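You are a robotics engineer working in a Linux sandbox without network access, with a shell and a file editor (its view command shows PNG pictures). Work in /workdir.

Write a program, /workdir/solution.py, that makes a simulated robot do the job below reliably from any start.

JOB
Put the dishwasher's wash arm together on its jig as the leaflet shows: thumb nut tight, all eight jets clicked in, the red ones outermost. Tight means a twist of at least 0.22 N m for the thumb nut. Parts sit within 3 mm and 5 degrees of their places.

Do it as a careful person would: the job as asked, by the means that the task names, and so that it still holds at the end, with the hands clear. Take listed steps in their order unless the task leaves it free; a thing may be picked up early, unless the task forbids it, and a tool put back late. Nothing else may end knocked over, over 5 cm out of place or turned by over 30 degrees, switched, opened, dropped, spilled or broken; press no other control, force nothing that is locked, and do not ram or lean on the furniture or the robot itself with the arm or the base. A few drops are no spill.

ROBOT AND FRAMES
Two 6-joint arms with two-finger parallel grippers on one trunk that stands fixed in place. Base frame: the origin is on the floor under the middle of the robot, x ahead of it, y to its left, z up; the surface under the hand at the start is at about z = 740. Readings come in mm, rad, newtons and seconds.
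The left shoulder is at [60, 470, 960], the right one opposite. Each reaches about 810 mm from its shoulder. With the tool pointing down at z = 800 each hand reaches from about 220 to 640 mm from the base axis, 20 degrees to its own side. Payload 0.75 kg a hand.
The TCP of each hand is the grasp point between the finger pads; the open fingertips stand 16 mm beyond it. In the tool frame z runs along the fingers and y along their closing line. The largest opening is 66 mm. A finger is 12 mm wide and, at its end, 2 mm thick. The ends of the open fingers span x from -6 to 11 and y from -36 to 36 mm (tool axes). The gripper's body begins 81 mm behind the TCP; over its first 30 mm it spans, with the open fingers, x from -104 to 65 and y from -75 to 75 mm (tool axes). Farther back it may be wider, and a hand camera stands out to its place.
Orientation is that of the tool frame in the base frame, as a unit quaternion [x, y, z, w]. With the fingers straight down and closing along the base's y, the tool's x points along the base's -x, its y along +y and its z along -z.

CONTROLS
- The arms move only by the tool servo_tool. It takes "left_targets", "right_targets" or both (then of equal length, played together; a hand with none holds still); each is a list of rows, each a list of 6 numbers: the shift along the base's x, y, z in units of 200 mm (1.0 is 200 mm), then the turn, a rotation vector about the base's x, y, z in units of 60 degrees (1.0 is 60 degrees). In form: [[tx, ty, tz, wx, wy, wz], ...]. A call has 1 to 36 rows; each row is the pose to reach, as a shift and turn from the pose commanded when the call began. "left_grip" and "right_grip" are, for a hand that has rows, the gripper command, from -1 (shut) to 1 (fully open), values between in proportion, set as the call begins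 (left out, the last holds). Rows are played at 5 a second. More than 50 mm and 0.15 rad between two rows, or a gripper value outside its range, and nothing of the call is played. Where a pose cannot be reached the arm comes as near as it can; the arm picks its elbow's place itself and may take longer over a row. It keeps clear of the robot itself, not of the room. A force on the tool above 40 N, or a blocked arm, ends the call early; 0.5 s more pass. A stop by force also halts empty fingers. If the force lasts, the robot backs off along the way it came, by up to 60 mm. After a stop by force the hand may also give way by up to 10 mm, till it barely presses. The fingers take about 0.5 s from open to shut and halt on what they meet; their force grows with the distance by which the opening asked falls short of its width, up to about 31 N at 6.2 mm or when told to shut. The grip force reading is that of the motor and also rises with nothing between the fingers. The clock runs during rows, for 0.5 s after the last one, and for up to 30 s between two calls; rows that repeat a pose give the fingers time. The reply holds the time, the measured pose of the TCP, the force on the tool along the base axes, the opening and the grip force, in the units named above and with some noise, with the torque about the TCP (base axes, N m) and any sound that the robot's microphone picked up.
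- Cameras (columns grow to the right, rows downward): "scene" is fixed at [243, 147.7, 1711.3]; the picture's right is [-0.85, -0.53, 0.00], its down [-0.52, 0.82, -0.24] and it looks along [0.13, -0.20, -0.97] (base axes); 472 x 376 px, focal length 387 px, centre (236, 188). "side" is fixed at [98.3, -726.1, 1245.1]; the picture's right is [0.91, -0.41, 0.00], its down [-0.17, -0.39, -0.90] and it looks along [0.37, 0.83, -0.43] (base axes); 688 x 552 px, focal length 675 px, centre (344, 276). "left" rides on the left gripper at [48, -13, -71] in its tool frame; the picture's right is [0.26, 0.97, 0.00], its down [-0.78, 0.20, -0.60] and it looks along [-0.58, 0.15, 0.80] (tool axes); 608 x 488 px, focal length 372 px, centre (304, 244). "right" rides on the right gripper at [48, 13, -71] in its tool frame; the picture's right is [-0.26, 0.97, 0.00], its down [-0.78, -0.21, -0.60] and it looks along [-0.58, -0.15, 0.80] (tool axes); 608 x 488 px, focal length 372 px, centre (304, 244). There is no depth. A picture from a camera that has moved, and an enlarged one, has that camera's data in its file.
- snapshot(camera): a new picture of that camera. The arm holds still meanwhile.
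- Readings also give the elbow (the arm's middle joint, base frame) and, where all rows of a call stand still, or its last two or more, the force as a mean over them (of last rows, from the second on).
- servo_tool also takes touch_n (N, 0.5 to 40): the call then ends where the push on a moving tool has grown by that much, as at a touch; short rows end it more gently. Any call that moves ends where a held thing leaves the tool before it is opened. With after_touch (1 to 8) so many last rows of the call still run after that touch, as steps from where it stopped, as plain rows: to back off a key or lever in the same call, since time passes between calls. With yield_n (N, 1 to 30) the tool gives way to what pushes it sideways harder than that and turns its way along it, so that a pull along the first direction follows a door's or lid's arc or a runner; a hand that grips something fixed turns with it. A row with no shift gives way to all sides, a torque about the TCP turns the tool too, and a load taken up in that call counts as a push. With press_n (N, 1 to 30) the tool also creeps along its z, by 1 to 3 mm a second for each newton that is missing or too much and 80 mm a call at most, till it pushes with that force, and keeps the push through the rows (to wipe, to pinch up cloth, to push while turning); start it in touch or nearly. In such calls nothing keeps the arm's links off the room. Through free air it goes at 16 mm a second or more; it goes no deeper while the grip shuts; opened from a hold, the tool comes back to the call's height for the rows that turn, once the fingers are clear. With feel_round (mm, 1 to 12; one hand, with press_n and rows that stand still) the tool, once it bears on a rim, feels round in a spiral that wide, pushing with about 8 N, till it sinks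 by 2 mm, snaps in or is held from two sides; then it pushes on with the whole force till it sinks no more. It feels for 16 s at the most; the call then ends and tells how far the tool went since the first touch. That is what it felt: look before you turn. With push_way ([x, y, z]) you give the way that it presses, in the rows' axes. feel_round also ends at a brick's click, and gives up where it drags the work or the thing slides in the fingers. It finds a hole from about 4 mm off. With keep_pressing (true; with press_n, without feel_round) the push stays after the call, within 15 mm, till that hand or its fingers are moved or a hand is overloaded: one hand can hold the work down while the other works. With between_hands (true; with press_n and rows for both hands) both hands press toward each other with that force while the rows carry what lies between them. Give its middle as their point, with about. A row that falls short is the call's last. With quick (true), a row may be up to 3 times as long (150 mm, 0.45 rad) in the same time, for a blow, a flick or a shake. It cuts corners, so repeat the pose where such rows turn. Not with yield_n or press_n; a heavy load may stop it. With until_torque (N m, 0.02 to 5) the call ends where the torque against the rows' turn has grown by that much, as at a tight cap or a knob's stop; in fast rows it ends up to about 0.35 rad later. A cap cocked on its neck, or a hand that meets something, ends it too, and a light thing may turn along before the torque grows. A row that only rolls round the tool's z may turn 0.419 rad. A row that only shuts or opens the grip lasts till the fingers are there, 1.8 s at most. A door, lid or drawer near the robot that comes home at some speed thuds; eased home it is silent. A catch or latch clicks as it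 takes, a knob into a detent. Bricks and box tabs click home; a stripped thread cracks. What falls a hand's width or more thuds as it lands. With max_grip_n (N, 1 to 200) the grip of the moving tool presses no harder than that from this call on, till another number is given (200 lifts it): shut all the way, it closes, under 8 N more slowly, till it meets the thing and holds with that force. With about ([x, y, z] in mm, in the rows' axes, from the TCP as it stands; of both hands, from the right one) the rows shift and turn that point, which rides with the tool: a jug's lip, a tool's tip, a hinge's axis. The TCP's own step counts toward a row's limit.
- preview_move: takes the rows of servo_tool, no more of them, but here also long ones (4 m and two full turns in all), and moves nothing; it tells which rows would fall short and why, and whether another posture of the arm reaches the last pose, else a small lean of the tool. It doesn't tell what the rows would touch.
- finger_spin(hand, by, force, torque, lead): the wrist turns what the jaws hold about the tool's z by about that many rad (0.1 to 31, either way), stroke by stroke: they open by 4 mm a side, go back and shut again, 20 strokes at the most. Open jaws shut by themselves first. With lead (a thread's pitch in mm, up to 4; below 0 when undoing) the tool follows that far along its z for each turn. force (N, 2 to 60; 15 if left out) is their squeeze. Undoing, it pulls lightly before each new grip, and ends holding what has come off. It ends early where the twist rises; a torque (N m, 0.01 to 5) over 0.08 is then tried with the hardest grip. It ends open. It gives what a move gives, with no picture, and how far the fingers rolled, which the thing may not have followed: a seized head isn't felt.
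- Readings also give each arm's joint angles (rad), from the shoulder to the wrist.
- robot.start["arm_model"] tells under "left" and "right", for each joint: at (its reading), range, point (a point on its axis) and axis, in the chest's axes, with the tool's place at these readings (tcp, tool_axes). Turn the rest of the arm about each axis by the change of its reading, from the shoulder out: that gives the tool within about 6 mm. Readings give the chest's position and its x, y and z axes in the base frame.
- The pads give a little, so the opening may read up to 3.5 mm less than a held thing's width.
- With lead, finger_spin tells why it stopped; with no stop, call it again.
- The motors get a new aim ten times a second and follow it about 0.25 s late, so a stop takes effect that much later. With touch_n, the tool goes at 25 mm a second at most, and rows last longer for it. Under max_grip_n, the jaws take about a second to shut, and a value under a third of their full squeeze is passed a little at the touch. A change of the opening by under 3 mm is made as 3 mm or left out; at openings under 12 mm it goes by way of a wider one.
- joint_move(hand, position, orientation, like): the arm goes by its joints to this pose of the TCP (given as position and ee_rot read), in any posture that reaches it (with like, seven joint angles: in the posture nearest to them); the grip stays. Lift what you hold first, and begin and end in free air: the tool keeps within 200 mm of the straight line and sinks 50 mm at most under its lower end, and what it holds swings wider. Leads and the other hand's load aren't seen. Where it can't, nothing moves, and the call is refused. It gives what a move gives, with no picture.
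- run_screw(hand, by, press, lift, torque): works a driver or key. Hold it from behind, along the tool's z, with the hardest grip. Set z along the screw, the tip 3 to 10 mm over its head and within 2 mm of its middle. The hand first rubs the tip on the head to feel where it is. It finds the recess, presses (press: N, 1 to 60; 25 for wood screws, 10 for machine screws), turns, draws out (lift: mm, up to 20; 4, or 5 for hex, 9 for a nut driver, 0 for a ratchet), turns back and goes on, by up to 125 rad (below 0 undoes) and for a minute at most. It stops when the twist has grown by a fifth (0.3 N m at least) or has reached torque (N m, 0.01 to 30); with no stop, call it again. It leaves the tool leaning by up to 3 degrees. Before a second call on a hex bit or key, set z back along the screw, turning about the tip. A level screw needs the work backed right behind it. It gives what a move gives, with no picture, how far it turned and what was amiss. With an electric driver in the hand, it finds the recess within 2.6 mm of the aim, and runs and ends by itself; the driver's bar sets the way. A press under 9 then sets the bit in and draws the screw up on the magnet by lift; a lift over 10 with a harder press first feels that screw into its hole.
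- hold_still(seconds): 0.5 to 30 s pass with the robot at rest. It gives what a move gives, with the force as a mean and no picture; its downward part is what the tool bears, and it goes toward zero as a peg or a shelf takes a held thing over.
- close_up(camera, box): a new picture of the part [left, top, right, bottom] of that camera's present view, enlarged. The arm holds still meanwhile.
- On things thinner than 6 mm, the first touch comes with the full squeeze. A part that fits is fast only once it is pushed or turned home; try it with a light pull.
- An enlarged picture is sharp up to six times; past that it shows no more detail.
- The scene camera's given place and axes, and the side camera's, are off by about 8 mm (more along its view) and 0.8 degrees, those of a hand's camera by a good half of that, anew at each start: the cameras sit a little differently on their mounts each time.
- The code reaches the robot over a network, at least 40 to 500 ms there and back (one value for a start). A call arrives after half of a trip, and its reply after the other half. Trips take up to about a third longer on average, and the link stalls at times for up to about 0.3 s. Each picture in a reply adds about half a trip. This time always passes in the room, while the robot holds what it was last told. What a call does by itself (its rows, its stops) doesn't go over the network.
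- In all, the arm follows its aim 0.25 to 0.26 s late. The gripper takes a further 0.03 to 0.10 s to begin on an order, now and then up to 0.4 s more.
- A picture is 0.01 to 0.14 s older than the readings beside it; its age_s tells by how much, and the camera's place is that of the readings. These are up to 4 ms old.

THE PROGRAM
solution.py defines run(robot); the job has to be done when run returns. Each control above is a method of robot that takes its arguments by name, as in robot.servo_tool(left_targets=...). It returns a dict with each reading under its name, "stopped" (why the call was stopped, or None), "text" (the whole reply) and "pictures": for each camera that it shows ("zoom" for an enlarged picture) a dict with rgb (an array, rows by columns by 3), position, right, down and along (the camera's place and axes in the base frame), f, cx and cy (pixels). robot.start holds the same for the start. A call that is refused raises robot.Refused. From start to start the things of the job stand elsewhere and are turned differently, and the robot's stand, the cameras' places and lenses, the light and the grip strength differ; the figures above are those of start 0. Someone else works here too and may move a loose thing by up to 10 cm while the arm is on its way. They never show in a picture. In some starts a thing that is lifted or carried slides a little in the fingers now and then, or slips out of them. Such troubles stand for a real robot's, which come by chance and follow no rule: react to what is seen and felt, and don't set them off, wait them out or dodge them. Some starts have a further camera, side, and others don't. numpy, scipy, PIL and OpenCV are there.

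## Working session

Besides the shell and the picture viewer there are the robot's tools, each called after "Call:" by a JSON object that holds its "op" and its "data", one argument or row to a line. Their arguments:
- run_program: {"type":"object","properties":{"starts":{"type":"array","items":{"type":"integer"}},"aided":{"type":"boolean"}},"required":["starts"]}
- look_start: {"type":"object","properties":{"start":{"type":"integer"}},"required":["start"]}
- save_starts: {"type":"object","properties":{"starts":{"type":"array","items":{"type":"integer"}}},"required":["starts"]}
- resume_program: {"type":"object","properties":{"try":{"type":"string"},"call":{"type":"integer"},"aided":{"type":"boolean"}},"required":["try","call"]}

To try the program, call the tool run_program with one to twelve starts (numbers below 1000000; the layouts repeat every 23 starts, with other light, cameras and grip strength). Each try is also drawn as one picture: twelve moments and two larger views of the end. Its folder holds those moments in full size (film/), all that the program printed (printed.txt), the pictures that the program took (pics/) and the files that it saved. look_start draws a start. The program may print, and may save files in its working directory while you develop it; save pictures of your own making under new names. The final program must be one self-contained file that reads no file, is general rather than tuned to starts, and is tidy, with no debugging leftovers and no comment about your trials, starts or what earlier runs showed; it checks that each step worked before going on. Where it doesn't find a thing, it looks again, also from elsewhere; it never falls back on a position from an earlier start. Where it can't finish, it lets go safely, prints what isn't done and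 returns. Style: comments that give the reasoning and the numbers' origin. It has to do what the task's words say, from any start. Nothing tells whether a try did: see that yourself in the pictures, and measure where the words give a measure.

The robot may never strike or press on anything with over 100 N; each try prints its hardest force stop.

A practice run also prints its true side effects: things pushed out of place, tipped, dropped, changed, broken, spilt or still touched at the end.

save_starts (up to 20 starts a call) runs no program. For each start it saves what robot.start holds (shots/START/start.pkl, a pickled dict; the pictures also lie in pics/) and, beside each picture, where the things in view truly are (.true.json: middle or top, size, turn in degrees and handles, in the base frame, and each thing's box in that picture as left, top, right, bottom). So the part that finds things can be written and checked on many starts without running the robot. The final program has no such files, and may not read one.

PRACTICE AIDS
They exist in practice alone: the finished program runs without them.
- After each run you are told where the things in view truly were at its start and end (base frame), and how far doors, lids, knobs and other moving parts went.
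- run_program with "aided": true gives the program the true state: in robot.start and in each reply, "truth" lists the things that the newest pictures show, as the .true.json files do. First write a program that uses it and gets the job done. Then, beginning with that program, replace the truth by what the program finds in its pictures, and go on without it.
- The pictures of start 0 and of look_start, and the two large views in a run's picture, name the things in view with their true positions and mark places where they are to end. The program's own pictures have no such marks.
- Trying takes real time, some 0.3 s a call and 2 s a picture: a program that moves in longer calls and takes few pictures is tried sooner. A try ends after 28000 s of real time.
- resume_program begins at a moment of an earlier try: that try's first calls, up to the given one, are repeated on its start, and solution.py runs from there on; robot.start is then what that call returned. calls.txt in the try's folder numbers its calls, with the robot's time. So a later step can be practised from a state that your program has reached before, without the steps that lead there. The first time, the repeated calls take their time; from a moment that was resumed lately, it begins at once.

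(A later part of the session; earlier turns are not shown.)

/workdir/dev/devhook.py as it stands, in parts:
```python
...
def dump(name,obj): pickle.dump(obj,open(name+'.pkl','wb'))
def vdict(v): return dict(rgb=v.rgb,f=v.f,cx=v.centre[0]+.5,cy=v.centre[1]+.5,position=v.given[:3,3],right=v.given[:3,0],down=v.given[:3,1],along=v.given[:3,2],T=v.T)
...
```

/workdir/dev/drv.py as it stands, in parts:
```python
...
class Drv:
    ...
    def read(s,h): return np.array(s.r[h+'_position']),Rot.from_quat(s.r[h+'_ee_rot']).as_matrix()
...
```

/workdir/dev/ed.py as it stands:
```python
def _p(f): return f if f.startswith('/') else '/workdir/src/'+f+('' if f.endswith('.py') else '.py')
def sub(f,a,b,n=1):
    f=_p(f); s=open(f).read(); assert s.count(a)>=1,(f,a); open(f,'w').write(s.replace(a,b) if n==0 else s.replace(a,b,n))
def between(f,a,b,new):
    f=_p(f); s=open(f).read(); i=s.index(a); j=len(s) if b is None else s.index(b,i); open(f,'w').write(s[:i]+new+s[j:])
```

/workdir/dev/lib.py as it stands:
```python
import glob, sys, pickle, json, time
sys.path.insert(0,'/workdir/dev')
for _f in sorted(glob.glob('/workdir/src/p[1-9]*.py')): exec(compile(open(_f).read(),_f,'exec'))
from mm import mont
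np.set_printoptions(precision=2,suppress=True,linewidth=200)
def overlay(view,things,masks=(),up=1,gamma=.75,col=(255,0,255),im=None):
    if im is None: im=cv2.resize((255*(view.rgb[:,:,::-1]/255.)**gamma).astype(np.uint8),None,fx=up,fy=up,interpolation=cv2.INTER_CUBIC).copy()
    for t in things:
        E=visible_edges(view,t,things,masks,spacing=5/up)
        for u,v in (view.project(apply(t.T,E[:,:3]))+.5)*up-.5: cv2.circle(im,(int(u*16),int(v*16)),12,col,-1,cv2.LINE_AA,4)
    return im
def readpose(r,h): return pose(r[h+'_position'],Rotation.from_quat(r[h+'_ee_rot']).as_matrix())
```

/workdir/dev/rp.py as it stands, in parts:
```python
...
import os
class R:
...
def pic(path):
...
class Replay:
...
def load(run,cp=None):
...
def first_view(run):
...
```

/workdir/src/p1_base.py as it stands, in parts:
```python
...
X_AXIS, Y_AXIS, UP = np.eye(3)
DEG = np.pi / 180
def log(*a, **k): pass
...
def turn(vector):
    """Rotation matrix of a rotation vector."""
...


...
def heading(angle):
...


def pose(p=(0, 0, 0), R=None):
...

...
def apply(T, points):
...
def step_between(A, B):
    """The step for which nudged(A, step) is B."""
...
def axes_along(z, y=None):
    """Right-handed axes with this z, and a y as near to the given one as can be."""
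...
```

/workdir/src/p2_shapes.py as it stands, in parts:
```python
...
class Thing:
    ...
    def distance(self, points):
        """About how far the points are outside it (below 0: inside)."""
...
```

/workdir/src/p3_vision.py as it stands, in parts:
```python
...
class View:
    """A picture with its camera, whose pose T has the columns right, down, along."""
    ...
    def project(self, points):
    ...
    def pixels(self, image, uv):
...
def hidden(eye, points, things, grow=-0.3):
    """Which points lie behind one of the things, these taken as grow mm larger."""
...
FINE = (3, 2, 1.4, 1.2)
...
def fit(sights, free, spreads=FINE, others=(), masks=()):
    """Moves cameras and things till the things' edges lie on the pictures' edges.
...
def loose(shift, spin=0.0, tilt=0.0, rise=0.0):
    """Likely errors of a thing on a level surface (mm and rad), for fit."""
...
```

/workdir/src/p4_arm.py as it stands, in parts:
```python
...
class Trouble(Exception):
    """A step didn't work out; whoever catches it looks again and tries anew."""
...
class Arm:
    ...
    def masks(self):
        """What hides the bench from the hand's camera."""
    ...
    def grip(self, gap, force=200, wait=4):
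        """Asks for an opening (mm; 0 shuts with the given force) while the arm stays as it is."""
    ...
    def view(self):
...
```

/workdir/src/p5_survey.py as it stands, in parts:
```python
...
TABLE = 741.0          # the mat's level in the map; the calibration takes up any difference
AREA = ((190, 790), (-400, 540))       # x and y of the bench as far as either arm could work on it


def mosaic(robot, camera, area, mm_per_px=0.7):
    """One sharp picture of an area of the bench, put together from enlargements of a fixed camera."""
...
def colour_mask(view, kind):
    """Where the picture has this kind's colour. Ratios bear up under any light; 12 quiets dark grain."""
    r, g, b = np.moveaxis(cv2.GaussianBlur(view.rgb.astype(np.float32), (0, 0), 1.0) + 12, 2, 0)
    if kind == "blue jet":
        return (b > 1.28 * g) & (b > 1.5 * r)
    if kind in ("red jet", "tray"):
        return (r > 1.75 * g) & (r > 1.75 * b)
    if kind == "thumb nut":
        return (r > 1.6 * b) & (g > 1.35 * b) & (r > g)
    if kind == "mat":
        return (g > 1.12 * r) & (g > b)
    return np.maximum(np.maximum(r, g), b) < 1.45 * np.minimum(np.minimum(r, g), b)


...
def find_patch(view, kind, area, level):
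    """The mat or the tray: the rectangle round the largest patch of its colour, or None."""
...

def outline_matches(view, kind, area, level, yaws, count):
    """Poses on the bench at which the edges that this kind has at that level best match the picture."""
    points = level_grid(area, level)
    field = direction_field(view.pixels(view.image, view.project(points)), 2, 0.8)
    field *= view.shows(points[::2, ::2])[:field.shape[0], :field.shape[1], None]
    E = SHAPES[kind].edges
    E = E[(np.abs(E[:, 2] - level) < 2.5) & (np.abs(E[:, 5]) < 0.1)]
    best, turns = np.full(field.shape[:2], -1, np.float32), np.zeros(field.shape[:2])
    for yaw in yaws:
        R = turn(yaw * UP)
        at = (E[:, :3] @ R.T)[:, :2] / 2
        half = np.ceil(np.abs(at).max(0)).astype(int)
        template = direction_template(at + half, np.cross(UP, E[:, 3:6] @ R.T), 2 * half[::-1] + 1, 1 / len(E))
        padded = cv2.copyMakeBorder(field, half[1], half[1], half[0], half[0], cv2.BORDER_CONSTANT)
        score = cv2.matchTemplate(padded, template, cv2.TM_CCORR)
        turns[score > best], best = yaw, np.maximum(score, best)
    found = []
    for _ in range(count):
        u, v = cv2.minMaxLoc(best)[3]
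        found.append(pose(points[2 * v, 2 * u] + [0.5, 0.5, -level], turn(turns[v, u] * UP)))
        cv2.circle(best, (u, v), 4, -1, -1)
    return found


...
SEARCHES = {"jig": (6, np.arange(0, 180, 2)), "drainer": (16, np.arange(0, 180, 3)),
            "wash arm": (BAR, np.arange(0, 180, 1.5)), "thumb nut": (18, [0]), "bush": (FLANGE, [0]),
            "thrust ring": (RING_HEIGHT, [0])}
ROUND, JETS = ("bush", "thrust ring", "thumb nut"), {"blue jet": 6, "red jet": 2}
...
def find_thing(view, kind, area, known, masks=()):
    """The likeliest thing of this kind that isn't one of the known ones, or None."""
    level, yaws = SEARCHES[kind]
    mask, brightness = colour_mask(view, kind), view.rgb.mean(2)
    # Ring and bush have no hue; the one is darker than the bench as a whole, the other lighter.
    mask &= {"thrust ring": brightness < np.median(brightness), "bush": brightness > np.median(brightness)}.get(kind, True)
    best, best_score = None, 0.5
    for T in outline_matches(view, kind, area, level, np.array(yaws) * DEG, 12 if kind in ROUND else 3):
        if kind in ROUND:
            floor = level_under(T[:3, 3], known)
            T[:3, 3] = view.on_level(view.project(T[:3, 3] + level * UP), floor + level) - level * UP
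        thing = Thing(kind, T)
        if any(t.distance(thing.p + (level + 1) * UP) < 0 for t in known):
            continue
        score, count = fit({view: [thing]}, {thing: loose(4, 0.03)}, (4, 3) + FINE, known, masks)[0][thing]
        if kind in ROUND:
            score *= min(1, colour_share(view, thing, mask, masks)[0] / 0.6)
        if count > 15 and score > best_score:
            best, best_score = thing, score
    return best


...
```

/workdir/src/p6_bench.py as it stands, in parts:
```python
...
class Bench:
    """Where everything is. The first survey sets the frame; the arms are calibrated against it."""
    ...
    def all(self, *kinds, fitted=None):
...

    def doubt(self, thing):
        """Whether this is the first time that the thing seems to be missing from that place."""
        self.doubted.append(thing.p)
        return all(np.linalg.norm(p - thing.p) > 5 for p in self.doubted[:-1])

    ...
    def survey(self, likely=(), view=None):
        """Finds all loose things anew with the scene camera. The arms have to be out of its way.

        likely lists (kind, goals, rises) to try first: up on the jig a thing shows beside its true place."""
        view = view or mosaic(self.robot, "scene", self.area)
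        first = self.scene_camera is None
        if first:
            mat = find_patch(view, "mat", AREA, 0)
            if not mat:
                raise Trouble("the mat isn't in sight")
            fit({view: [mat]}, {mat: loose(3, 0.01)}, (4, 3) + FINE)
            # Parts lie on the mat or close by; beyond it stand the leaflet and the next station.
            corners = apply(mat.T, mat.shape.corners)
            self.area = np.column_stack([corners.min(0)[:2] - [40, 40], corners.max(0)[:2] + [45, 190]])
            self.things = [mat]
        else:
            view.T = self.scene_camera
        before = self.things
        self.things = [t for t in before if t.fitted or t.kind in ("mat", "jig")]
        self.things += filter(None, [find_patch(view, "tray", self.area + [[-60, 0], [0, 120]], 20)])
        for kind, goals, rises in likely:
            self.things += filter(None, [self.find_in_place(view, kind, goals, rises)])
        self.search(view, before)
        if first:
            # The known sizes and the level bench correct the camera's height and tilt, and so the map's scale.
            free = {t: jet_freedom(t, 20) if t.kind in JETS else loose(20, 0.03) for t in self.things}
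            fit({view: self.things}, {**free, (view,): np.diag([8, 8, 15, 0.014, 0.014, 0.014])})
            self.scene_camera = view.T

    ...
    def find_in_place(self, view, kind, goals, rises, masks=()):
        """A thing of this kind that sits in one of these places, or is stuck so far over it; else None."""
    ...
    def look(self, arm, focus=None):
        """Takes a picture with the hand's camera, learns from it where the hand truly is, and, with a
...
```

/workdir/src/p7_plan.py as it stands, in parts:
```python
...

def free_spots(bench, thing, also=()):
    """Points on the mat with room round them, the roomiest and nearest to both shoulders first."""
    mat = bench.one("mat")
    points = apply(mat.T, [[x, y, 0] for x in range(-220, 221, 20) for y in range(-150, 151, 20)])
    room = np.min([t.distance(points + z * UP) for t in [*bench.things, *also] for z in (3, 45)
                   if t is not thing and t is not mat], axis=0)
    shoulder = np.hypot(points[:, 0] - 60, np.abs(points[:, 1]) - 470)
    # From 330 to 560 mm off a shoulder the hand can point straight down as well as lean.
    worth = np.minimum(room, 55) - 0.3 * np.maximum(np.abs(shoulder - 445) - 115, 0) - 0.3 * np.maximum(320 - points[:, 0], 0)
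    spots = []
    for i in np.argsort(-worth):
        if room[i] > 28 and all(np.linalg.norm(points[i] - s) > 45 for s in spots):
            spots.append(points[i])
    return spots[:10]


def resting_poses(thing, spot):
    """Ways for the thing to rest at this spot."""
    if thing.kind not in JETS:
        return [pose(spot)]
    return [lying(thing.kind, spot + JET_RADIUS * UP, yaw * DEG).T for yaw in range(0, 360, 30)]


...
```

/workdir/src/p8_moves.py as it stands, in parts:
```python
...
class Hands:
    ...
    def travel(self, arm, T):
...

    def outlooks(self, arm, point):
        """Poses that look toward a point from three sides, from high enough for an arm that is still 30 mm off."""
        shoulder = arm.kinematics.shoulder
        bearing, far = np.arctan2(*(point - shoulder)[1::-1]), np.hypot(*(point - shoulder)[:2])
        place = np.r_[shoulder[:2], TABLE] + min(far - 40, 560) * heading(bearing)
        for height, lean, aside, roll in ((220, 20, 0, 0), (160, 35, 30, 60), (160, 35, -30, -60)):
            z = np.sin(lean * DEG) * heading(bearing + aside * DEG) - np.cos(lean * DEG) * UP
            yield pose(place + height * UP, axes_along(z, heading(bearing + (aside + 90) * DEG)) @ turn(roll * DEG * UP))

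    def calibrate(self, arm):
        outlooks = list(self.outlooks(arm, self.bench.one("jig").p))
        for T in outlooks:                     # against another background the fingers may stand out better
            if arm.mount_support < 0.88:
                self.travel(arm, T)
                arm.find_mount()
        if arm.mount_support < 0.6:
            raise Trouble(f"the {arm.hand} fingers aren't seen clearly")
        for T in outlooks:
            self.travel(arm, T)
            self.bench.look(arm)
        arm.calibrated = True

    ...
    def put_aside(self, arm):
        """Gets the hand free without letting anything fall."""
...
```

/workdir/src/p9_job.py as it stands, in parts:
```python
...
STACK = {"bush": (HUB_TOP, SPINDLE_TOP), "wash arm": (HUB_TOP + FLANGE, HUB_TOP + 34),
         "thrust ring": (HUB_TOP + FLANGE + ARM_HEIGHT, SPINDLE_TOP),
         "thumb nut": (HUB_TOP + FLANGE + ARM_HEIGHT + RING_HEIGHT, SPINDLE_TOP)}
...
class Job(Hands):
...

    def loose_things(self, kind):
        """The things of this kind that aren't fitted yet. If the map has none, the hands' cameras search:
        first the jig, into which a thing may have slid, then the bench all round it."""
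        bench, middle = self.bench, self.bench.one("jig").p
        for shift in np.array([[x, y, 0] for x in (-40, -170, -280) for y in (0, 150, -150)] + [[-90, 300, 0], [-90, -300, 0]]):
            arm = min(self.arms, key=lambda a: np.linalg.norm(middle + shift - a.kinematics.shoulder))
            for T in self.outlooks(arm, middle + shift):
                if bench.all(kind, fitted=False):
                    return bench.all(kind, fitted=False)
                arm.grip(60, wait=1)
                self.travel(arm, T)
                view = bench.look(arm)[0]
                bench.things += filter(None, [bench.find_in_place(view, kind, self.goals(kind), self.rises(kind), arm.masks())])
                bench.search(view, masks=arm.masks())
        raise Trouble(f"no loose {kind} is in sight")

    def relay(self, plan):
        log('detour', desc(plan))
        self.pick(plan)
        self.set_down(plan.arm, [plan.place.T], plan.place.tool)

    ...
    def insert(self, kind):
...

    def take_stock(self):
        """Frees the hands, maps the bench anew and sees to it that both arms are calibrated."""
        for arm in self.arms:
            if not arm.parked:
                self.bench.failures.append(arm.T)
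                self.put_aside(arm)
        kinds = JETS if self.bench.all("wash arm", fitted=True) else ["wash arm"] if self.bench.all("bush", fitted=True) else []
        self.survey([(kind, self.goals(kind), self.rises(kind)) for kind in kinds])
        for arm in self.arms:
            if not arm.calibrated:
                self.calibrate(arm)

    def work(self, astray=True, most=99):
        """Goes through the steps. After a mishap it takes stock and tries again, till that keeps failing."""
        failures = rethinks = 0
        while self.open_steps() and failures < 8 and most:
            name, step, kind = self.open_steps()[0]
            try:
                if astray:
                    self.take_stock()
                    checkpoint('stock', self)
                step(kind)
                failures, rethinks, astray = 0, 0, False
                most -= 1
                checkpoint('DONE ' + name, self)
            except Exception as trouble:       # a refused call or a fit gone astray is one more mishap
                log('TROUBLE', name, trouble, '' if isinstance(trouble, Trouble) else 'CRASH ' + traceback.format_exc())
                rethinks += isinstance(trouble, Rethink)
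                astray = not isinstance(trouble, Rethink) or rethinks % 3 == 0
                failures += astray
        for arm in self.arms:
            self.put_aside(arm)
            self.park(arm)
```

Call:
{"op": "run_program", "data": {
  "starts": [46,47,49,51]
}}

```text
start 46: the program ran to its end; ended at 508 s after 411 calls; force stops 0; side effects: none; picture: runs/032_start46/film.png
truly, at the start (base frame, mm): bearing bush middle [457.0, -252.0, 758.0], turned -45.0 degrees; wash arm middle [554.0, -67.0, 755.0], turned -92.0 degrees; thrust ring middle [356.0, -177.0, 747.0], turned 94.0 degrees; thumb nut middle [362.0, -240.0, 750.0], turned -140.0 degrees; blue jet middle [426.0, 111.0, 750.0], turned 167.0 degrees; blue jet middle [387.0, -91.0, 750.0], turned 94.0 degrees; blue jet middle [460.0, -135.0, 756.0], turned -19.0 degrees; red jet middle [467.0, 152.0, 750.0], turned 12.0 degrees; blue jet middle [251.0, 144.0, 748.0], turned -174.0 degrees; blue jet middle [360.0, 181.0, 750.0], turned 163.0 degrees; blue jet middle [328.0, -112.0, 750.0], turned -147.0 degrees; red jet middle [335.0, -64.0, 750.0], turned 75.0 degrees; jet drainer middle [345.0, 60.0, 749.0], turned -90.0 degrees; scrap tray middle [385.0, 300.0, 756.0], turned -90.0 degrees; knurled nut middle [475.0, 445.0, 890.0], turned -90.0 degrees; spray guard middle [475.0, 445.0, 872.0], turned -90.0 degrees
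truly, at the end (base frame, mm): bearing bush middle [457.0, -252.0, 758.0], turned -45.0 degrees; wash arm middle [554.0, -67.0, 755.0], turned -92.0 degrees; thrust ring middle [354.0, -176.0, 747.0], turned 96.0 degrees; thumb nut middle [362.0, -240.0, 750.0], turned -139.0 degrees; blue jet middle [644.0, 604.0, 750.0], turned 57.0 degrees; blue jet middle [423.0, -149.0, 750.0], turned -145.0 degrees; blue jet middle [457.0, -143.0, 756.0], turned -104.0 degrees; red jet middle [471.0, 117.0, 750.0], turned 47.0 degrees; blue jet middle [251.0, 144.0, 748.0], turned -174.0 degrees; blue jet middle [450.0, -87.0, 756.0], turned 38.0 degrees; blue jet middle [406.0, -221.0, 755.0], turned 172.0 degrees; red jet middle [421.0, -120.0, 750.0], turned 22.0 degrees
D 22 45 26 122
D 45 0 51 2
D 150 90 150 22
D 85 45 89 161
D 45 45 45 72
D 150 0 151 34
D 22 90 22 22
D 85 90 88 3
D 22 0 26 1
D 150 45 150 193 246

start 47: the program ran to its end; ended at 548 s after 421 calls; force stops 0; side effects: none; picture: runs/032_start47/film.png
truly, at the start (base frame, mm): bearing bush middle [292.0, 89.0, 758.0], turned 17.0 degrees; wash arm middle [584.0, 283.0, 755.0], turned -92.0 degrees; thrust ring middle [357.0, 127.0, 747.0], turned 19.0 degrees; thumb nut middle [298.0, -61.0, 750.0], turned -36.0 degrees; blue jet middle [369.0, -21.0, 750.0], turned 97.0 degrees; blue jet middle [376.0, 66.0, 750.0], turned 141.0 degrees; blue jet middle [482.0, 61.0, 756.0], turned 131.0 degrees; red jet middle [430.0, 319.0, 750.0], turned -33.0 degrees; blue jet middle [530.0, 326.0, 750.0], turned -157.0 degrees; blue jet middle [497.0, 405.0, 749.0], turned -92.0 degrees; blue jet middle [625.0, 42.0, 750.0], turned 25.0 degrees; red jet middle [441.0, -25.0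, 750.0], turned 44.0 degrees; jet drainer middle [345.0, 260.0, 749.0], turned -90.0 degrees; scrap tray middle [385.0, 500.0, 756.0], turned -90.0 degrees; knurled nut middle [475.0, 645.0, 890.0], turned -90.0 degrees; spray guard middle [475.0, 645.0, 872.0], turned -90.0 degrees
truly, at the end (base frame, mm): bearing bush middle [292.0, 89.0, 758.0], turned 17.0 degrees; wash arm middle [584.0, 283.0, 755.0], turned -92.0 degrees; thrust ring middle [357.0, 127.0, 747.0], turned 19.0 degrees; thumb nut middle [298.0, -61.0, 750.0], turned -36.0 degrees; blue jet middle [339.0, 19.0, 750.0], turned 148.0 degrees; blue jet middle [424.0, 122.0, 750.0], turned 29.0 degrees; blue jet middle [482.0, 61.0, 756.0], turned 131.0 degrees; red jet middle [426.0, 304.0, 750.0], turned 100.0 degrees; blue jet middle [545.0, 405.0, 749.0], turned 62.0 degrees; blue jet middle [486.0, 513.0, 750.0], turned 56.0 degrees; blue jet middle [625.0, 42.0, 750.0], turned 25.0 degrees; red jet middle [441.0, -25.0, 750.0], turned 44.0 degrees; jet drainer middle [345.0, 260.0, 749.0], turned -90.0 degrees
D 85 45 84 73
D 45 90 48 4
D 22 90 28 54 87
D 45 45 50 55
D 85 90 90 1
D 22 45 25 48
D 150 45 149 77
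D 150 0 149 21
D 85 0 88 1
D 22 0 27 4

start 49: the program ran to its end; ended at 533 s after 382 calls; force stops 0; side effects: none; picture: runs/032_start49/film.png
truly, at the start (base frame, mm): bearing bush middle [372.0, -122.0, 758.0], turned -64.0 degrees; wash arm middle [625.0, 74.0, 755.0], turned -99.0 degrees; thrust ring middle [346.0, -9.0, 747.0], turned 160.0 degrees; thumb nut middle [428.0, 56.0, 750.0], turned 65.0 degrees; blue jet middle [328.0, 297.0, 750.0], turned 21.0 degrees; blue jet middle [533.0, 331.0, 750.0], turned -129.0 degrees; blue jet middle [318.0, -101.0, 750.0], turned -103.0 degrees; red jet middle [464.0, 118.0, 750.0], turned 165.0 degrees; blue jet middle [423.0, -32.0, 750.0], turned 174.0 degrees; blue jet middle [361.0, 70.0, 750.0], turned 88.0 degrees; blue jet middle [501.0, 242.0, 750.0], turned 87.0 degrees; red jet middle [330.0, 349.0, 749.0], turned 56.0 degrees; jet drainer middle [395.0, 210.0, 749.0], turned -90.0 degrees; scrap tray middle [435.0, 450.0, 756.0], turned -90.0 degrees
truly, at the end (base frame, mm): 
D 45 90 40 2
D 22 90 11 2
D 150 0 148 46
D 45 45 51 10
D 85 45 85 26
D 45 0 49 1
D 150 45 149 310
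D 85 0 84 118
D 22 0 23 1

start 51: the program crashed; ended at 20 s after 18 calls; force stops 0; side effects: none; picture: runs/032_start51/film.png
truly, at the start (base frame, mm): bearing bush middle [534.0, -47.0, 758.0], turned 52.0 degrees; wash arm middle [595.0, 244.0, 755.0], turned -91.0 degrees; thrust ring middle [406.0, 9.0, 747.0], turned -154.0 degrees; thumb nut middle [375.0, -59.0, 750.0], turned -131.0 degrees; blue jet middle [402.0, 130.0, 750.0], turned 96.0 degrees; blue jet middle [467.0, 239.0, 750.0], turned -105.0 degrees; blue jet middle [332.0, 71.0, 750.0], turned 169.0 degrees; red jet middle [698.0, 128.0, 750.0], turned 52.0 degrees; blue jet middle [643.0, 330.0, 750.0], turned -68.0 degrees; blue jet middle [500.0, 306.0, 750.0], turned 76.0 degrees; blue jet middle [356.0, 141.0, 750.0], turned -178.0 degrees; red jet middle [513.0, 62.0, 756.0], turned -64.0 degrees; jet drainer middle [395.0, 260.0, 749.0], turned -90.0 degrees
truly, at the end (base frame, mm): bearing bush middle [534.0, -47.0, 758.0], turned 52.0 degrees; wash arm middle [595.0, 244.0, 755.0], turned -91.0 degrees; thrust ring middle [406.0, 9.0, 747.0], turned -154.0 degrees; thumb nut middle [375.0, -59.0, 750.0], turned -131.0 degrees; blue jet middle [402.0, 130.0, 750.0], turned 96.0 degrees; blue jet middle [467.0, 239.0, 750.0], turned -105.0 degrees; blue jet middle [332.0, 71.0, 750.0], turned 169.0 degrees; red jet middle [698.0, 128.0, 750.0], turned 52.0 degrees; blue jet middle [643.0, 330.0, 750.0], turned -68.0 degrees; blue jet middle [500.0, 306.0, 750.0], turned 76.0 degrees; blue jet middle [356.0, 141.0, 750.0], turned -178.0 degrees; red jet middle [513.0, 62.0, 756.0], turned -64.0 degrees
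Traceback (most recent call last):
  File "solution.py", line 2141, in run
    H=Job(Proxy(robot)); H.take_stock(); b=H.bench; g=np.random.default_rng(int(b.one('jig').p[1]*100)%1000)
                         ~~~~~~~~~~~~^^
  File "solution.py", line 2046, in take_stock
    self.calibrate(arm)
    ~~~~~~~~~~~~~~^^^^^
  File "solution.py", line 1541, in calibrate
    outlooks = list(self.outlooks(arm, self.bench.one("jig").p))
                                       ~~~~~~~~~~~~~~^^^^^^^
  File "solution.py", line 1104, in one
    raise Trouble(f"the {kind} isn't in sight")
<run_path>.Trouble: the jig isn't in sight
```

```bash
cd /workdir
cat > dev/w6.py <<'EOF'
exec(open('/workdir/dev/rp.py').read())
run=sys.argv[1]
st={'pictures':{'scene':pic(f'/workdir/runs/{run}/pics/000_scene.png')}}
v=mosaic(Replay(run,st),'scene',AREA)
mat=find_patch(v,'mat',AREA,0); print(mat.p); fit({v:[mat]},{mat:loose(3,.01)},(4,3)+FINE)
c=apply(mat.T,mat.shape.corners); area=np.column_stack([c.min(0)[:2]-[40,40],c.max(0)[:2]+[45,190]]); print(area)
ts=[mat]
for T in outline_matches(v,'jig',area,6,np.arange(0,180,2)*DEG,3):
    t=Thing('jig',T); print(t.p,t.T[:2,0],fit({v:[t]},{t:loose(4,.03)},(4,3)+FINE,[mat])[0][t],t.p); ts.append(t)
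cv2.imwrite('/workdir/dev/m.png',overlay(v,ts[:2]))
EOF
python dev/w6.py 032_start51
```

```text
[517.49 157.87 741.  ]
[[ 280.68  749.87]
 [-134.34  610.76]]
[533.18 154.16 741.  ] [0. 1.] (np.float64(0.4294301474966654), 410) [532.71 154.67 741.  ]
[533.18 164.16 741.  ] [0. 1.] (np.float64(0.38291095817176096), 411) [532.8 163.  741. ]
[533.18 142.16 741.  ] [0. 1.] (np.float64(0.32821062917498467), 407) [532.91 142.91 741.  ]
```

View /workdir/dev/m.png

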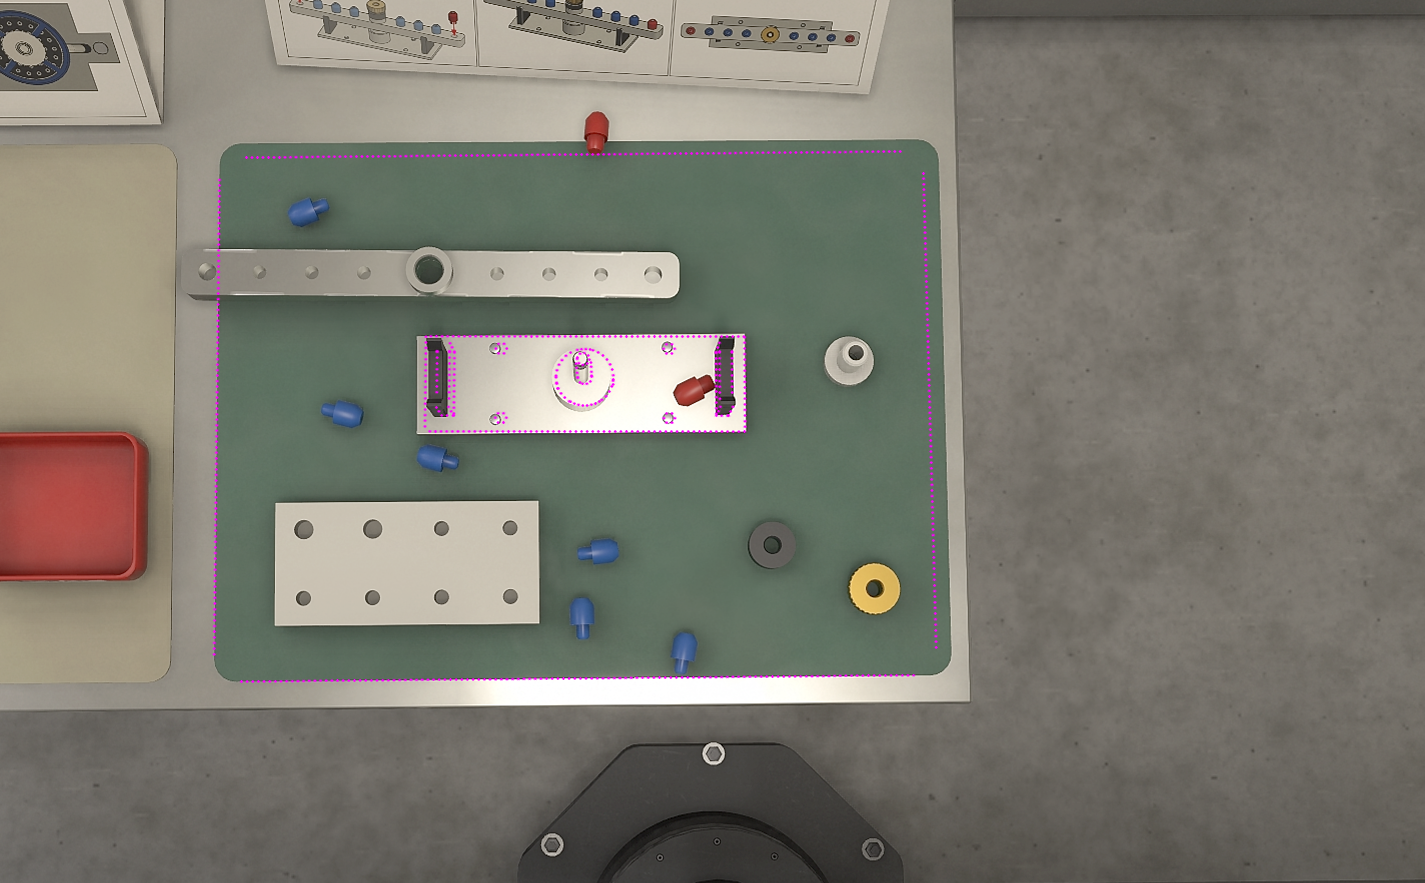

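```bash
cd /workdir; cat > /tmp/ed1.py <<'EOF'
import sys; sys.path.insert(0,'/workdir/dev')
from ed import *
between('p6_bench','''            mat = find_patch(view, "mat", AREA, 0)
''','''            # Parts lie on the mat or close by''','''            mat = find_mat(view)
''')
sub('p6_bench','''fit({view: self.things}, {**free, (view,): np.diag([8, 8, 15, 0.014, 0.014, 0.014])})''','''fit({view: self.things}, {**free, (view,): SCENE_DOUBT})''')
sub('p5_survey','''def outline_matches(''','''def find_mat(view):
    """The mat. Its known size also corrects the camera, which may be 40 mm off along its view."""
    results = []
    for shift in range(-42, 43, 14):
        view.T = view.given @ pose(shift * UP)
        mat = find_patch(view, "mat", AREA, 0)
        if mat:
            support = fit({view: [mat]}, {mat: loose(20, 0.03), (view,): SCENE_DOUBT}, (4, 3) + FINE)[0][mat][0]
            results.append((support - abs(shift) / 1000, view.T, mat))
    if not results:
        raise Trouble("the mat isn't in sight")
    _, view.T, mat = max(results, key=lambda r: r[0])
    return mat


def outline_matches(''')
sub('p5_survey','''AREA = ((190, 790), (-400, 540))       # x and y of the bench as far as either arm could work on it
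''','''AREA = ((190, 790), (-400, 540))       # x and y of the bench as far as either arm could work on it
SCENE_DOUBT = np.diag([8, 8, 15, 0.014, 0.014, 0.014])         # the scene camera's stated errors, mm and rad
''')
EOF
python /tmp/ed1.py; sed -n '/def survey/,/def search/p' src/p6_bench.py
cat > dev/w7.py <<'EOF'
"""first survey replayed on saved runs, compared with the truth at the start"""
exec(open('/workdir/dev/rp.py').read())
from multiprocessing import Pool
def one(run):
    st={'pictures':{'scene':pic(f'/workdir/runs/{run}/pics/000_scene.png')}}
    f=f'/workdir/runs/{run}/view.pkl'
    if os.path.exists(f): v=View(pickle.load(open(f,'rb')))
    else: v=mosaic(Replay(run,st),'scene',AREA); pickle.dump(vdict(v),open(f,'wb'))
    b=Bench(None); t0=time.time(); b.survey(view=v)
    sup=fit({v:b.things},{},(1.2,))[0]
    miss=[k for k in list(SEARCHES)+['tray'] if not b.all(k)]+[k for k,n in JETS.items() for _ in range(n-len(b.all(k)))]
    return '%s cam %s t%d low %s %s'%(run,step_between(v.given,v.T)[:3].round(),time.time()-t0,[(t.kind[:4],round(float(s),2)) for t,(s,n) in sup.items() if s<.68 and t.kind!='tray'],'MISSING %s'%miss if miss else '')
runs=[os.path.basename(r) for a in sys.argv[1:] for r in sorted(glob.glob('/workdir/runs/'+a+'*'))]
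for s in Pool(2).imap(one,runs): print(s,flush=True)
EOF
OMP_NUM_THREADS=1 python dev/w7.py 032 031 025 024 023
```

```text
    def survey(self, likely=(), view=None):
        """Finds all loose things anew with the scene camera. The arms have to be out of its way.

        likely lists (kind, goals, rises) to try first: up on the jig a thing shows beside its true place."""
        view = view or mosaic(self.robot, "scene", self.area)
        first = self.scene_camera is None
        if first:
            mat = find_mat(view)
            # Parts lie on the mat or close by; beyond it stand the leaflet and the next station.
            corners = apply(mat.T, mat.shape.corners)
            self.area = np.column_stack([corners.min(0)[:2] - [40, 40], corners.max(0)[:2] + [45, 190]])
            self.things = [mat]
        else:
            view.T = self.scene_camera
        before = self.things
        self.things = [t for t in before if t.fitted or t.kind in ("mat", "jig")]
        self.things += filter(None, [find_patch(view, "tray", self.area + [[-60, 0], [0, 120]], 20)])
        for kind, goals, rises in likely:
            self.things += filter(None, [self.find_in_place(view, kind, goals, rises)])
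        self.search(view, before)
        if first:
            # The known sizes and the level bench correct the camera's height and tilt, and so the map's scale.
            free = {t: jet_freedom(t, 20) if t.kind in JETS else loose(20, 0.03) for t in self.things}
            fit({view: self.things}, {**free, (view,): SCENE_DOUBT})
            self.scene_camera = view.T

    def search(self, view, before=(), masks=()):
032_start46 cam [ -3.   3. -10.] t4 low [('blue', 0.62)] 
032_start47 cam [1. 2. 3.] t4 low [] 
032_start49 cam [-1. -0.  1.] t4 low [] MISSING ['thumb nut']
032_start51 cam [  2.   3. -20.] t4 low [] 
031_start23 cam [-3.  3. -1.] t3 low [] 
031_start24 cam [0. 2. 6.] t3 low [] 
031_start25 cam [1. 2. 0.] t3 low [] 
031_start26 cam [-0. -1.  6.] t3 low [('red ', 0.66)] 
031_start27 cam [ 4. -0. -2.] t3 low [] 
031_start28 cam [ 1.  2. 17.] t3 low [] 
031_start29 cam [ 1.  3. 14.] t3 low [] 
031_start30 cam [ 2. -0.  2.] t3 low [] MISSING ['blue jet']
031_start31 cam [ 4.  3. -8.] t3 low [] 
031_start32 cam [ 1. -0. 15.] t3 low [] 
031_start33 cam [3. 1. 6.] t3 low [] 
031_start34 cam [3. 1. 8.] t3 low [] 
025_start10 cam [2. 1. 4.] t3 low [] 
025_start4 cam [-4.  0. -6.] t3 low [] 
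025_start6 cam [ 2.  3. -6.] t3 low [] 
025_start7 cam [2. 1. 9.] t3 low [] 
025_start8 cam [4. 1. 4.] t3 low [] 
025_start9 cam [ 2.  4. 16.] t3 low [] 
024_start1 cam [ 2. -1. -3.] t3 low [] 
024_start11 cam [ 3. -1. -3.] t3 low [] 
024_start4 cam [-4.  0. -6.] t3 low [] 
024_start5 cam [ 4. -1.  3.] t3 low [] 
024_start6 cam [ 2.  3. -6.] t3 low [] 
024_start7 cam [2. 1. 9.] t3 low [] 
024_start8 cam [4. 1. 4.] t3 low [] 
024_start9 cam [ 2.  4. 16.] t3 low [] 
023_start1 cam [ 2. -1. -3.] t3 low [] 
023_start2 cam [-0.  1. -4.] t3 low [] 
023_start3 cam [-0.  3. 10.] t3 low [] 
023_start4 cam [-4.  0. -6.] t3 low [] 
```

```bash
cd /workdir; cat > dev/w8.py <<'EOF'
exec(open('/workdir/dev/rp.py').read())
ims=[]
for f in sorted(glob.glob('/workdir/runs/03[12]*/view.pkl')+glob.glob('/workdir/runs/025*/view.pkl')):
    v=View(pickle.load(open(f,'rb'))); b=Bench(None); b.survey(view=v)
    p=b.all('thumb nut')[0].p if b.all('thumb nut') else b.one('jig').p+[-92,-34,0]
    u,w=v.project(p+[0,0,18]).astype(int); crop=v.rgb[w-40:w+40,u-40:u+40]
    c=v.pixels(v.rgb,v.project(p+18*UP+11*np.array([[heading(a) for a in np.arange(20)*.314]]))).reshape(-1,3).astype(float)+12
    r,g,bl=np.median(c,0); m=np.median(v.pixels(v.rgb,v.project(b.one('drainer').p+16*UP+np.array([[[x,0,0] for x in range(-8,9,2)]]))).reshape(-1,3),0)
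    print(f.split('/')[3],(r,g,bl)-np.array(12),'r/b %.2f g/b %.2f r/g %.2f'%(r/bl,g/bl,r/g),'drainer',m)
    ims.append(cv2.resize(crop[:,:,::-1],(160,160)))
ims+=[ims[0]*0]*(-len(ims)%8)
cv2.imwrite('/workdir/dev/m.png',np.vstack([np.hstack(ims[i:i+8]) for i in range(0,len(ims),8)]))
EOF
python dev/w8.py
```

```text
025_start10 [152.  111.5  45. ] r/b 2.88 g/b 2.17 r/g 1.33 drainer [180. 168. 149.]
025_start4 [244.  195.   89.5] r/b 2.52 g/b 2.04 r/g 1.24 drainer [218. 211. 201.]
025_start6 [119.   92.   39.5] r/b 2.54 g/b 2.02 r/g 1.26 drainer [152. 147. 140.]
025_start7 [241.5 191.   87. ] r/b 2.56 g/b 2.05 r/g 1.25 drainer [191. 181. 169.]
025_start8 [145.  106.   41.5] r/b 2.93 g/b 2.21 r/g 1.33 drainer [174. 161. 144.]
025_start9 [160.  125.5  57. ] r/b 2.49 g/b 1.99 r/g 1.25 drainer [167. 162. 155.]
031_start23 [101.5  85.   37. ] r/b 2.32 g/b 1.98 r/g 1.17 drainer [166. 171. 167.]
031_start24 [126.  94.  36.] r/b 2.88 g/b 2.21 r/g 1.30 drainer [148. 141. 125.]
031_start25 [186. 147.  63.] r/b 2.64 g/b 2.12 r/g 1.25 drainer [136. 132. 121.]
031_start26 [151.  123.   58.5] r/b 2.31 g/b 1.91 r/g 1.21 drainer [174. 176. 177.]
031_start27 [113.5  90.   36.5] r/b 2.59 g/b 2.10 r/g 1.23 drainer [173. 172. 160.]
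031_start28 [203. 155.  65.] r/b 2.79 g/b 2.17 r/g 1.29 drainer [192. 180. 160.]
031_start29 [152.  123.   55.5] r/b 2.43 g/b 2.00 r/g 1.21 drainer [167. 165. 162.]
031_start30 [180.  141.5  60. ] r/b 2.67 g/b 2.13 r/g 1.25 drainer [175. 168. 156.]
031_start31 [106.  90.  41.] r/b 2.23 g/b 1.92 r/g 1.16 drainer [162. 171. 171.]
031_start32 [169.5 136.   59. ] r/b 2.56 g/b 2.08 r/g 1.23 drainer [164. 160. 151.]
031_start33 [164.5 130.   55.5] r/b 2.61 g/b 2.10 r/g 1.24 drainer [158. 153. 142.]
031_start34 [111.5  85.   36. ] r/b 2.57 g/b 2.02 r/g 1.27 drainer [187. 182. 171.]
032_start46 [254.  230.5 129. ] r/b 1.89 g/b 1.72 r/g 1.10 drainer [241. 235. 209.]
032_start47 [106.   84.5  36. ] r/b 2.46 g/b 2.01 r/g 1.22 drainer [150. 148. 140.]
032_start49 [176.  173.  111.5] r/b 1.52 g/b 1.50 r/g 1.02 drainer [158. 152. 141.]
032_start51 [215. 168.  70.] r/b 2.77 g/b 2.20 r/g 1.26 drainer [188. 179. 160.]
```

View /workdir/dev/m.png

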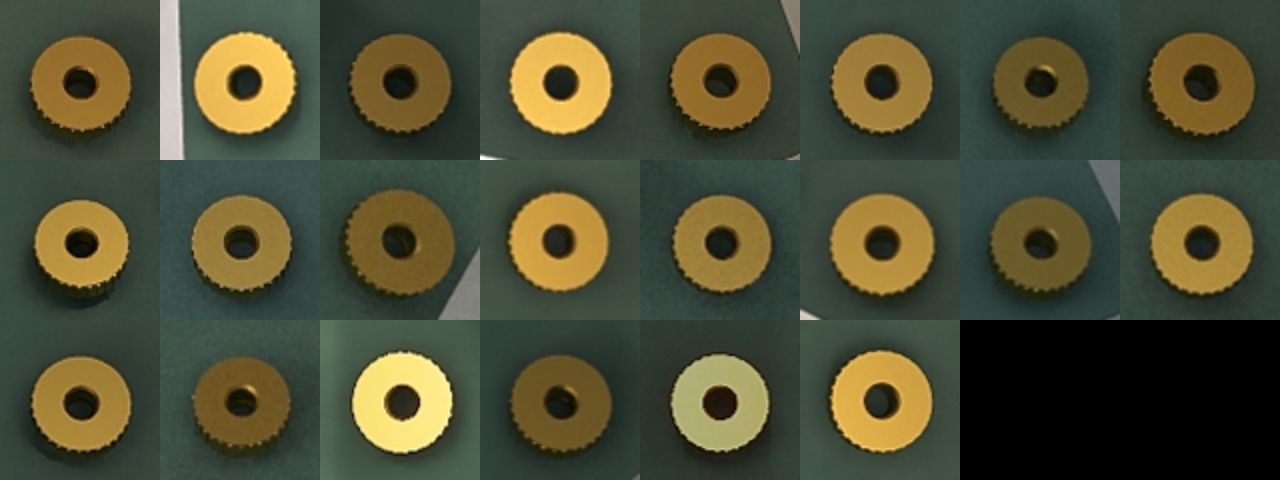

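```bash
cd /workdir; cat > /tmp/ed1.py <<'EOF'
import sys; sys.path.insert(0,'/workdir/dev')
from ed import *
sub('p5_survey','''    if kind == "thumb nut":
        return (r > 1.6 * b) & (g > 1.35 * b) & (r > g)''','''    if kind == "thumb nut":                # brass, which glare turns pale
        return (r > 1.3 * b) & (g > 1.3 * b) & (r > 0.93 * g)''')
sub('p5_survey','''        if any(t.distance(thing.p + (level + 1) * UP) < 0 for t in known):
            continue''','''        if hidden(view.T[:3, 3], np.array([thing.p + (level + 1) * UP]), known)[0]:
            continue                       # these edges belong to a known thing, or to one up on the spindle''')
sub('p6_bench','''    def doubt(self, thing):''','''    def missing(self):
        """The kinds of which the map has too few."""
        return [kind for kind in [*SEARCHES, *JETS] if len(self.all(kind)) < JETS.get(kind, 1)]

    def doubt(self, thing):''')
between('p8_moves','    def outlooks(self, arm, point):','    def calibrate(self, arm):','''    def outlooks(self, arm, point):
        """Poses that look toward a point from three sides and, the hand rolled over, from above.
        They are high enough for an arm that is still 30 mm off."""
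        shoulder = arm.kinematics.shoulder
        bearing, far = np.arctan2(*(point - shoulder)[1::-1]), min(np.hypot(*(point - shoulder)[:2]), 600)
        for ahead, height, lean, aside, roll in ((-40, 220, 20, 0, 0), (-40, 160, 35, 30, 60),
                                                 (-40, 160, 35, -30, -60), (65, 160, 40, 0, -150)):
            z = np.sin(lean * DEG) * heading(bearing + aside * DEG) - np.cos(lean * DEG) * UP
            yield pose(np.r_[shoulder[:2], TABLE + height] + (far + ahead) * heading(bearing),
                       axes_along(z, heading(bearing + (aside + 90) * DEG)) @ turn(roll * DEG * UP))

''')
between('p9_job','    def loose_things(self, kind):','    def relay(self, plan):','''    def loose_things(self, kind):
        if not self.bench.all(kind, fitted=False):
            raise Trouble(f"no loose {kind} is in sight")
        return self.bench.all(kind, fitted=False)

''')
between('p9_job','    def take_stock(self):','    def work(self','''    def due(self, kinds):
        """For those of the kinds that the assembly is ready for, where a thing may have slid into it."""
        ready = [kind for kind in STACK if not self.bench.all(kind, fitted=True)][:1] or JETS
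        return [(kind, self.goals(kind), self.rises(kind)) for kind in ready if kind in kinds]

    def search(self):
        """Looks with the hands' cameras for what the map lacks: first at the jig, then all round it."""
        bench, middle = self.bench, self.bench.one("jig").p
        for shift in np.array([[x, y, 0] for x in (-30, -190) for y in (0, 170, -170)] + [[-90, 320, 0]]):
            arm = min(self.arms, key=lambda a: np.linalg.norm(middle + shift - a.kinematics.shoulder))
            for T in self.outlooks(arm, middle + shift):
                if not bench.missing():
                    return
                arm.grip(60, wait=1)
                self.travel(arm, T)
                view = bench.look(arm)[0]
                for kind, goals, rises in self.due(bench.missing()):
                    bench.things += filter(None, [bench.find_in_place(view, kind, goals, rises, arm.masks())])
                bench.search(view, masks=arm.masks())
                log('searched', bench.missing())

    def take_stock(self):
        """Frees the hands, maps the bench anew and sees to it that both arms are calibrated."""
        for arm in self.arms:
            if not arm.parked:
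                self.bench.failures.append(arm.T)
                self.put_aside(arm)
        # From above, a round part on the spindle looks too much like the one under it.
        self.survey(self.due(["wash arm", *JETS]))
        for arm in self.arms:
            if not arm.calibrated:
                self.calibrate(arm)
        self.search()

''')
between('p7_plan','def free_spots(','def resting_poses(','''def exposure(bench, thing, points):
    """A cost for carrying the thing to these points. What slips out rolls some 100 mm, more from higher up,
    so the way should be short and end well inside the bench's open edges (the near and the right one)."""
    inside = (points[..., :2] - bench.area[:, 0] - 25).min(-1)
    return np.linalg.norm((points - thing.p)[..., :2], axis=-1) / 180 + np.maximum(130 - inside, 0) / 70


def free_spots(bench, thing, also=()):
    """Points on the mat with room round them, the roomiest, handiest and safest first."""
    mat = bench.one("mat")
    points = apply(mat.T, [[x, y, 0] for x in range(-220, 221, 20) for y in range(-150, 151, 20)])
    room = np.min([t.distance(points + z * UP) for t in [*bench.things, *also] for z in (3, 45)
                   if t is not thing and t is not mat], axis=0)
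    shoulder = np.hypot(points[:, 0] - 60, np.abs(points[:, 1]) - 470)
    # From 330 to 560 mm off a shoulder the hand can point straight down as well as lean.
    worth = (np.minimum(room, 55) - 0.3 * np.maximum(np.abs(shoulder - 445) - 115, 0)
             - 0.3 * np.maximum(320 - points[:, 0], 0) - 15 * exposure(bench, thing, points))
    spots = []
    for i in np.argsort(-worth):
        if room[i] > 28 and all(np.linalg.norm(points[i] - s) > 35 for s in spots):
            spots.append(points[i])
    return spots[:12]


''')
EOF
python /tmp/ed1.py; sed -n '/^def restaging_plan/,/^def pushing_plan/p' src/p7_plan.py
```

```text
def restaging_plan(bench, arms, things, goals, later):
    """A plan to lay one of the things where it can be taken well for a goal, once the bench is as in later.

    Its cost counts the onward plan's, too. At a higher charge any roomy spot will do as a first stage."""
    thing, places, charges = things[0], [], []
    now = thing.T
    for spot in free_spots(bench, thing, later.things):
        for thing.T in resting_poses(thing, spot):
            onward = fitting_plan(later, arms, [thing], goals, GOOD)
            if onward or min(np.linalg.norm(t.p - spot) for t in things[1:] + [thing.moved(now)]) > 60:
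                places.append(thing.T)
                charges.append(onward.cost if onward else GOOD + 2)
        thing.T = now
    if not places:
        return None
    best = best_plan(bench, arms, things, HOLDS[thing.kind], places, 2 * BEARABLE, charges)
    for jet in things if thing.kind in JETS else ():
        if not best or best.hold.cost + best.pick.cost > GOOD + 0.5:
            holds = odd_holds(bench, arms, jet)
            best = best_plan(bench, arms, [jet], holds, places, best.cost if best else 3 * BEARABLE, charges) or best
    return best


def pushing_plan(bench, arms, bar, goals):
```

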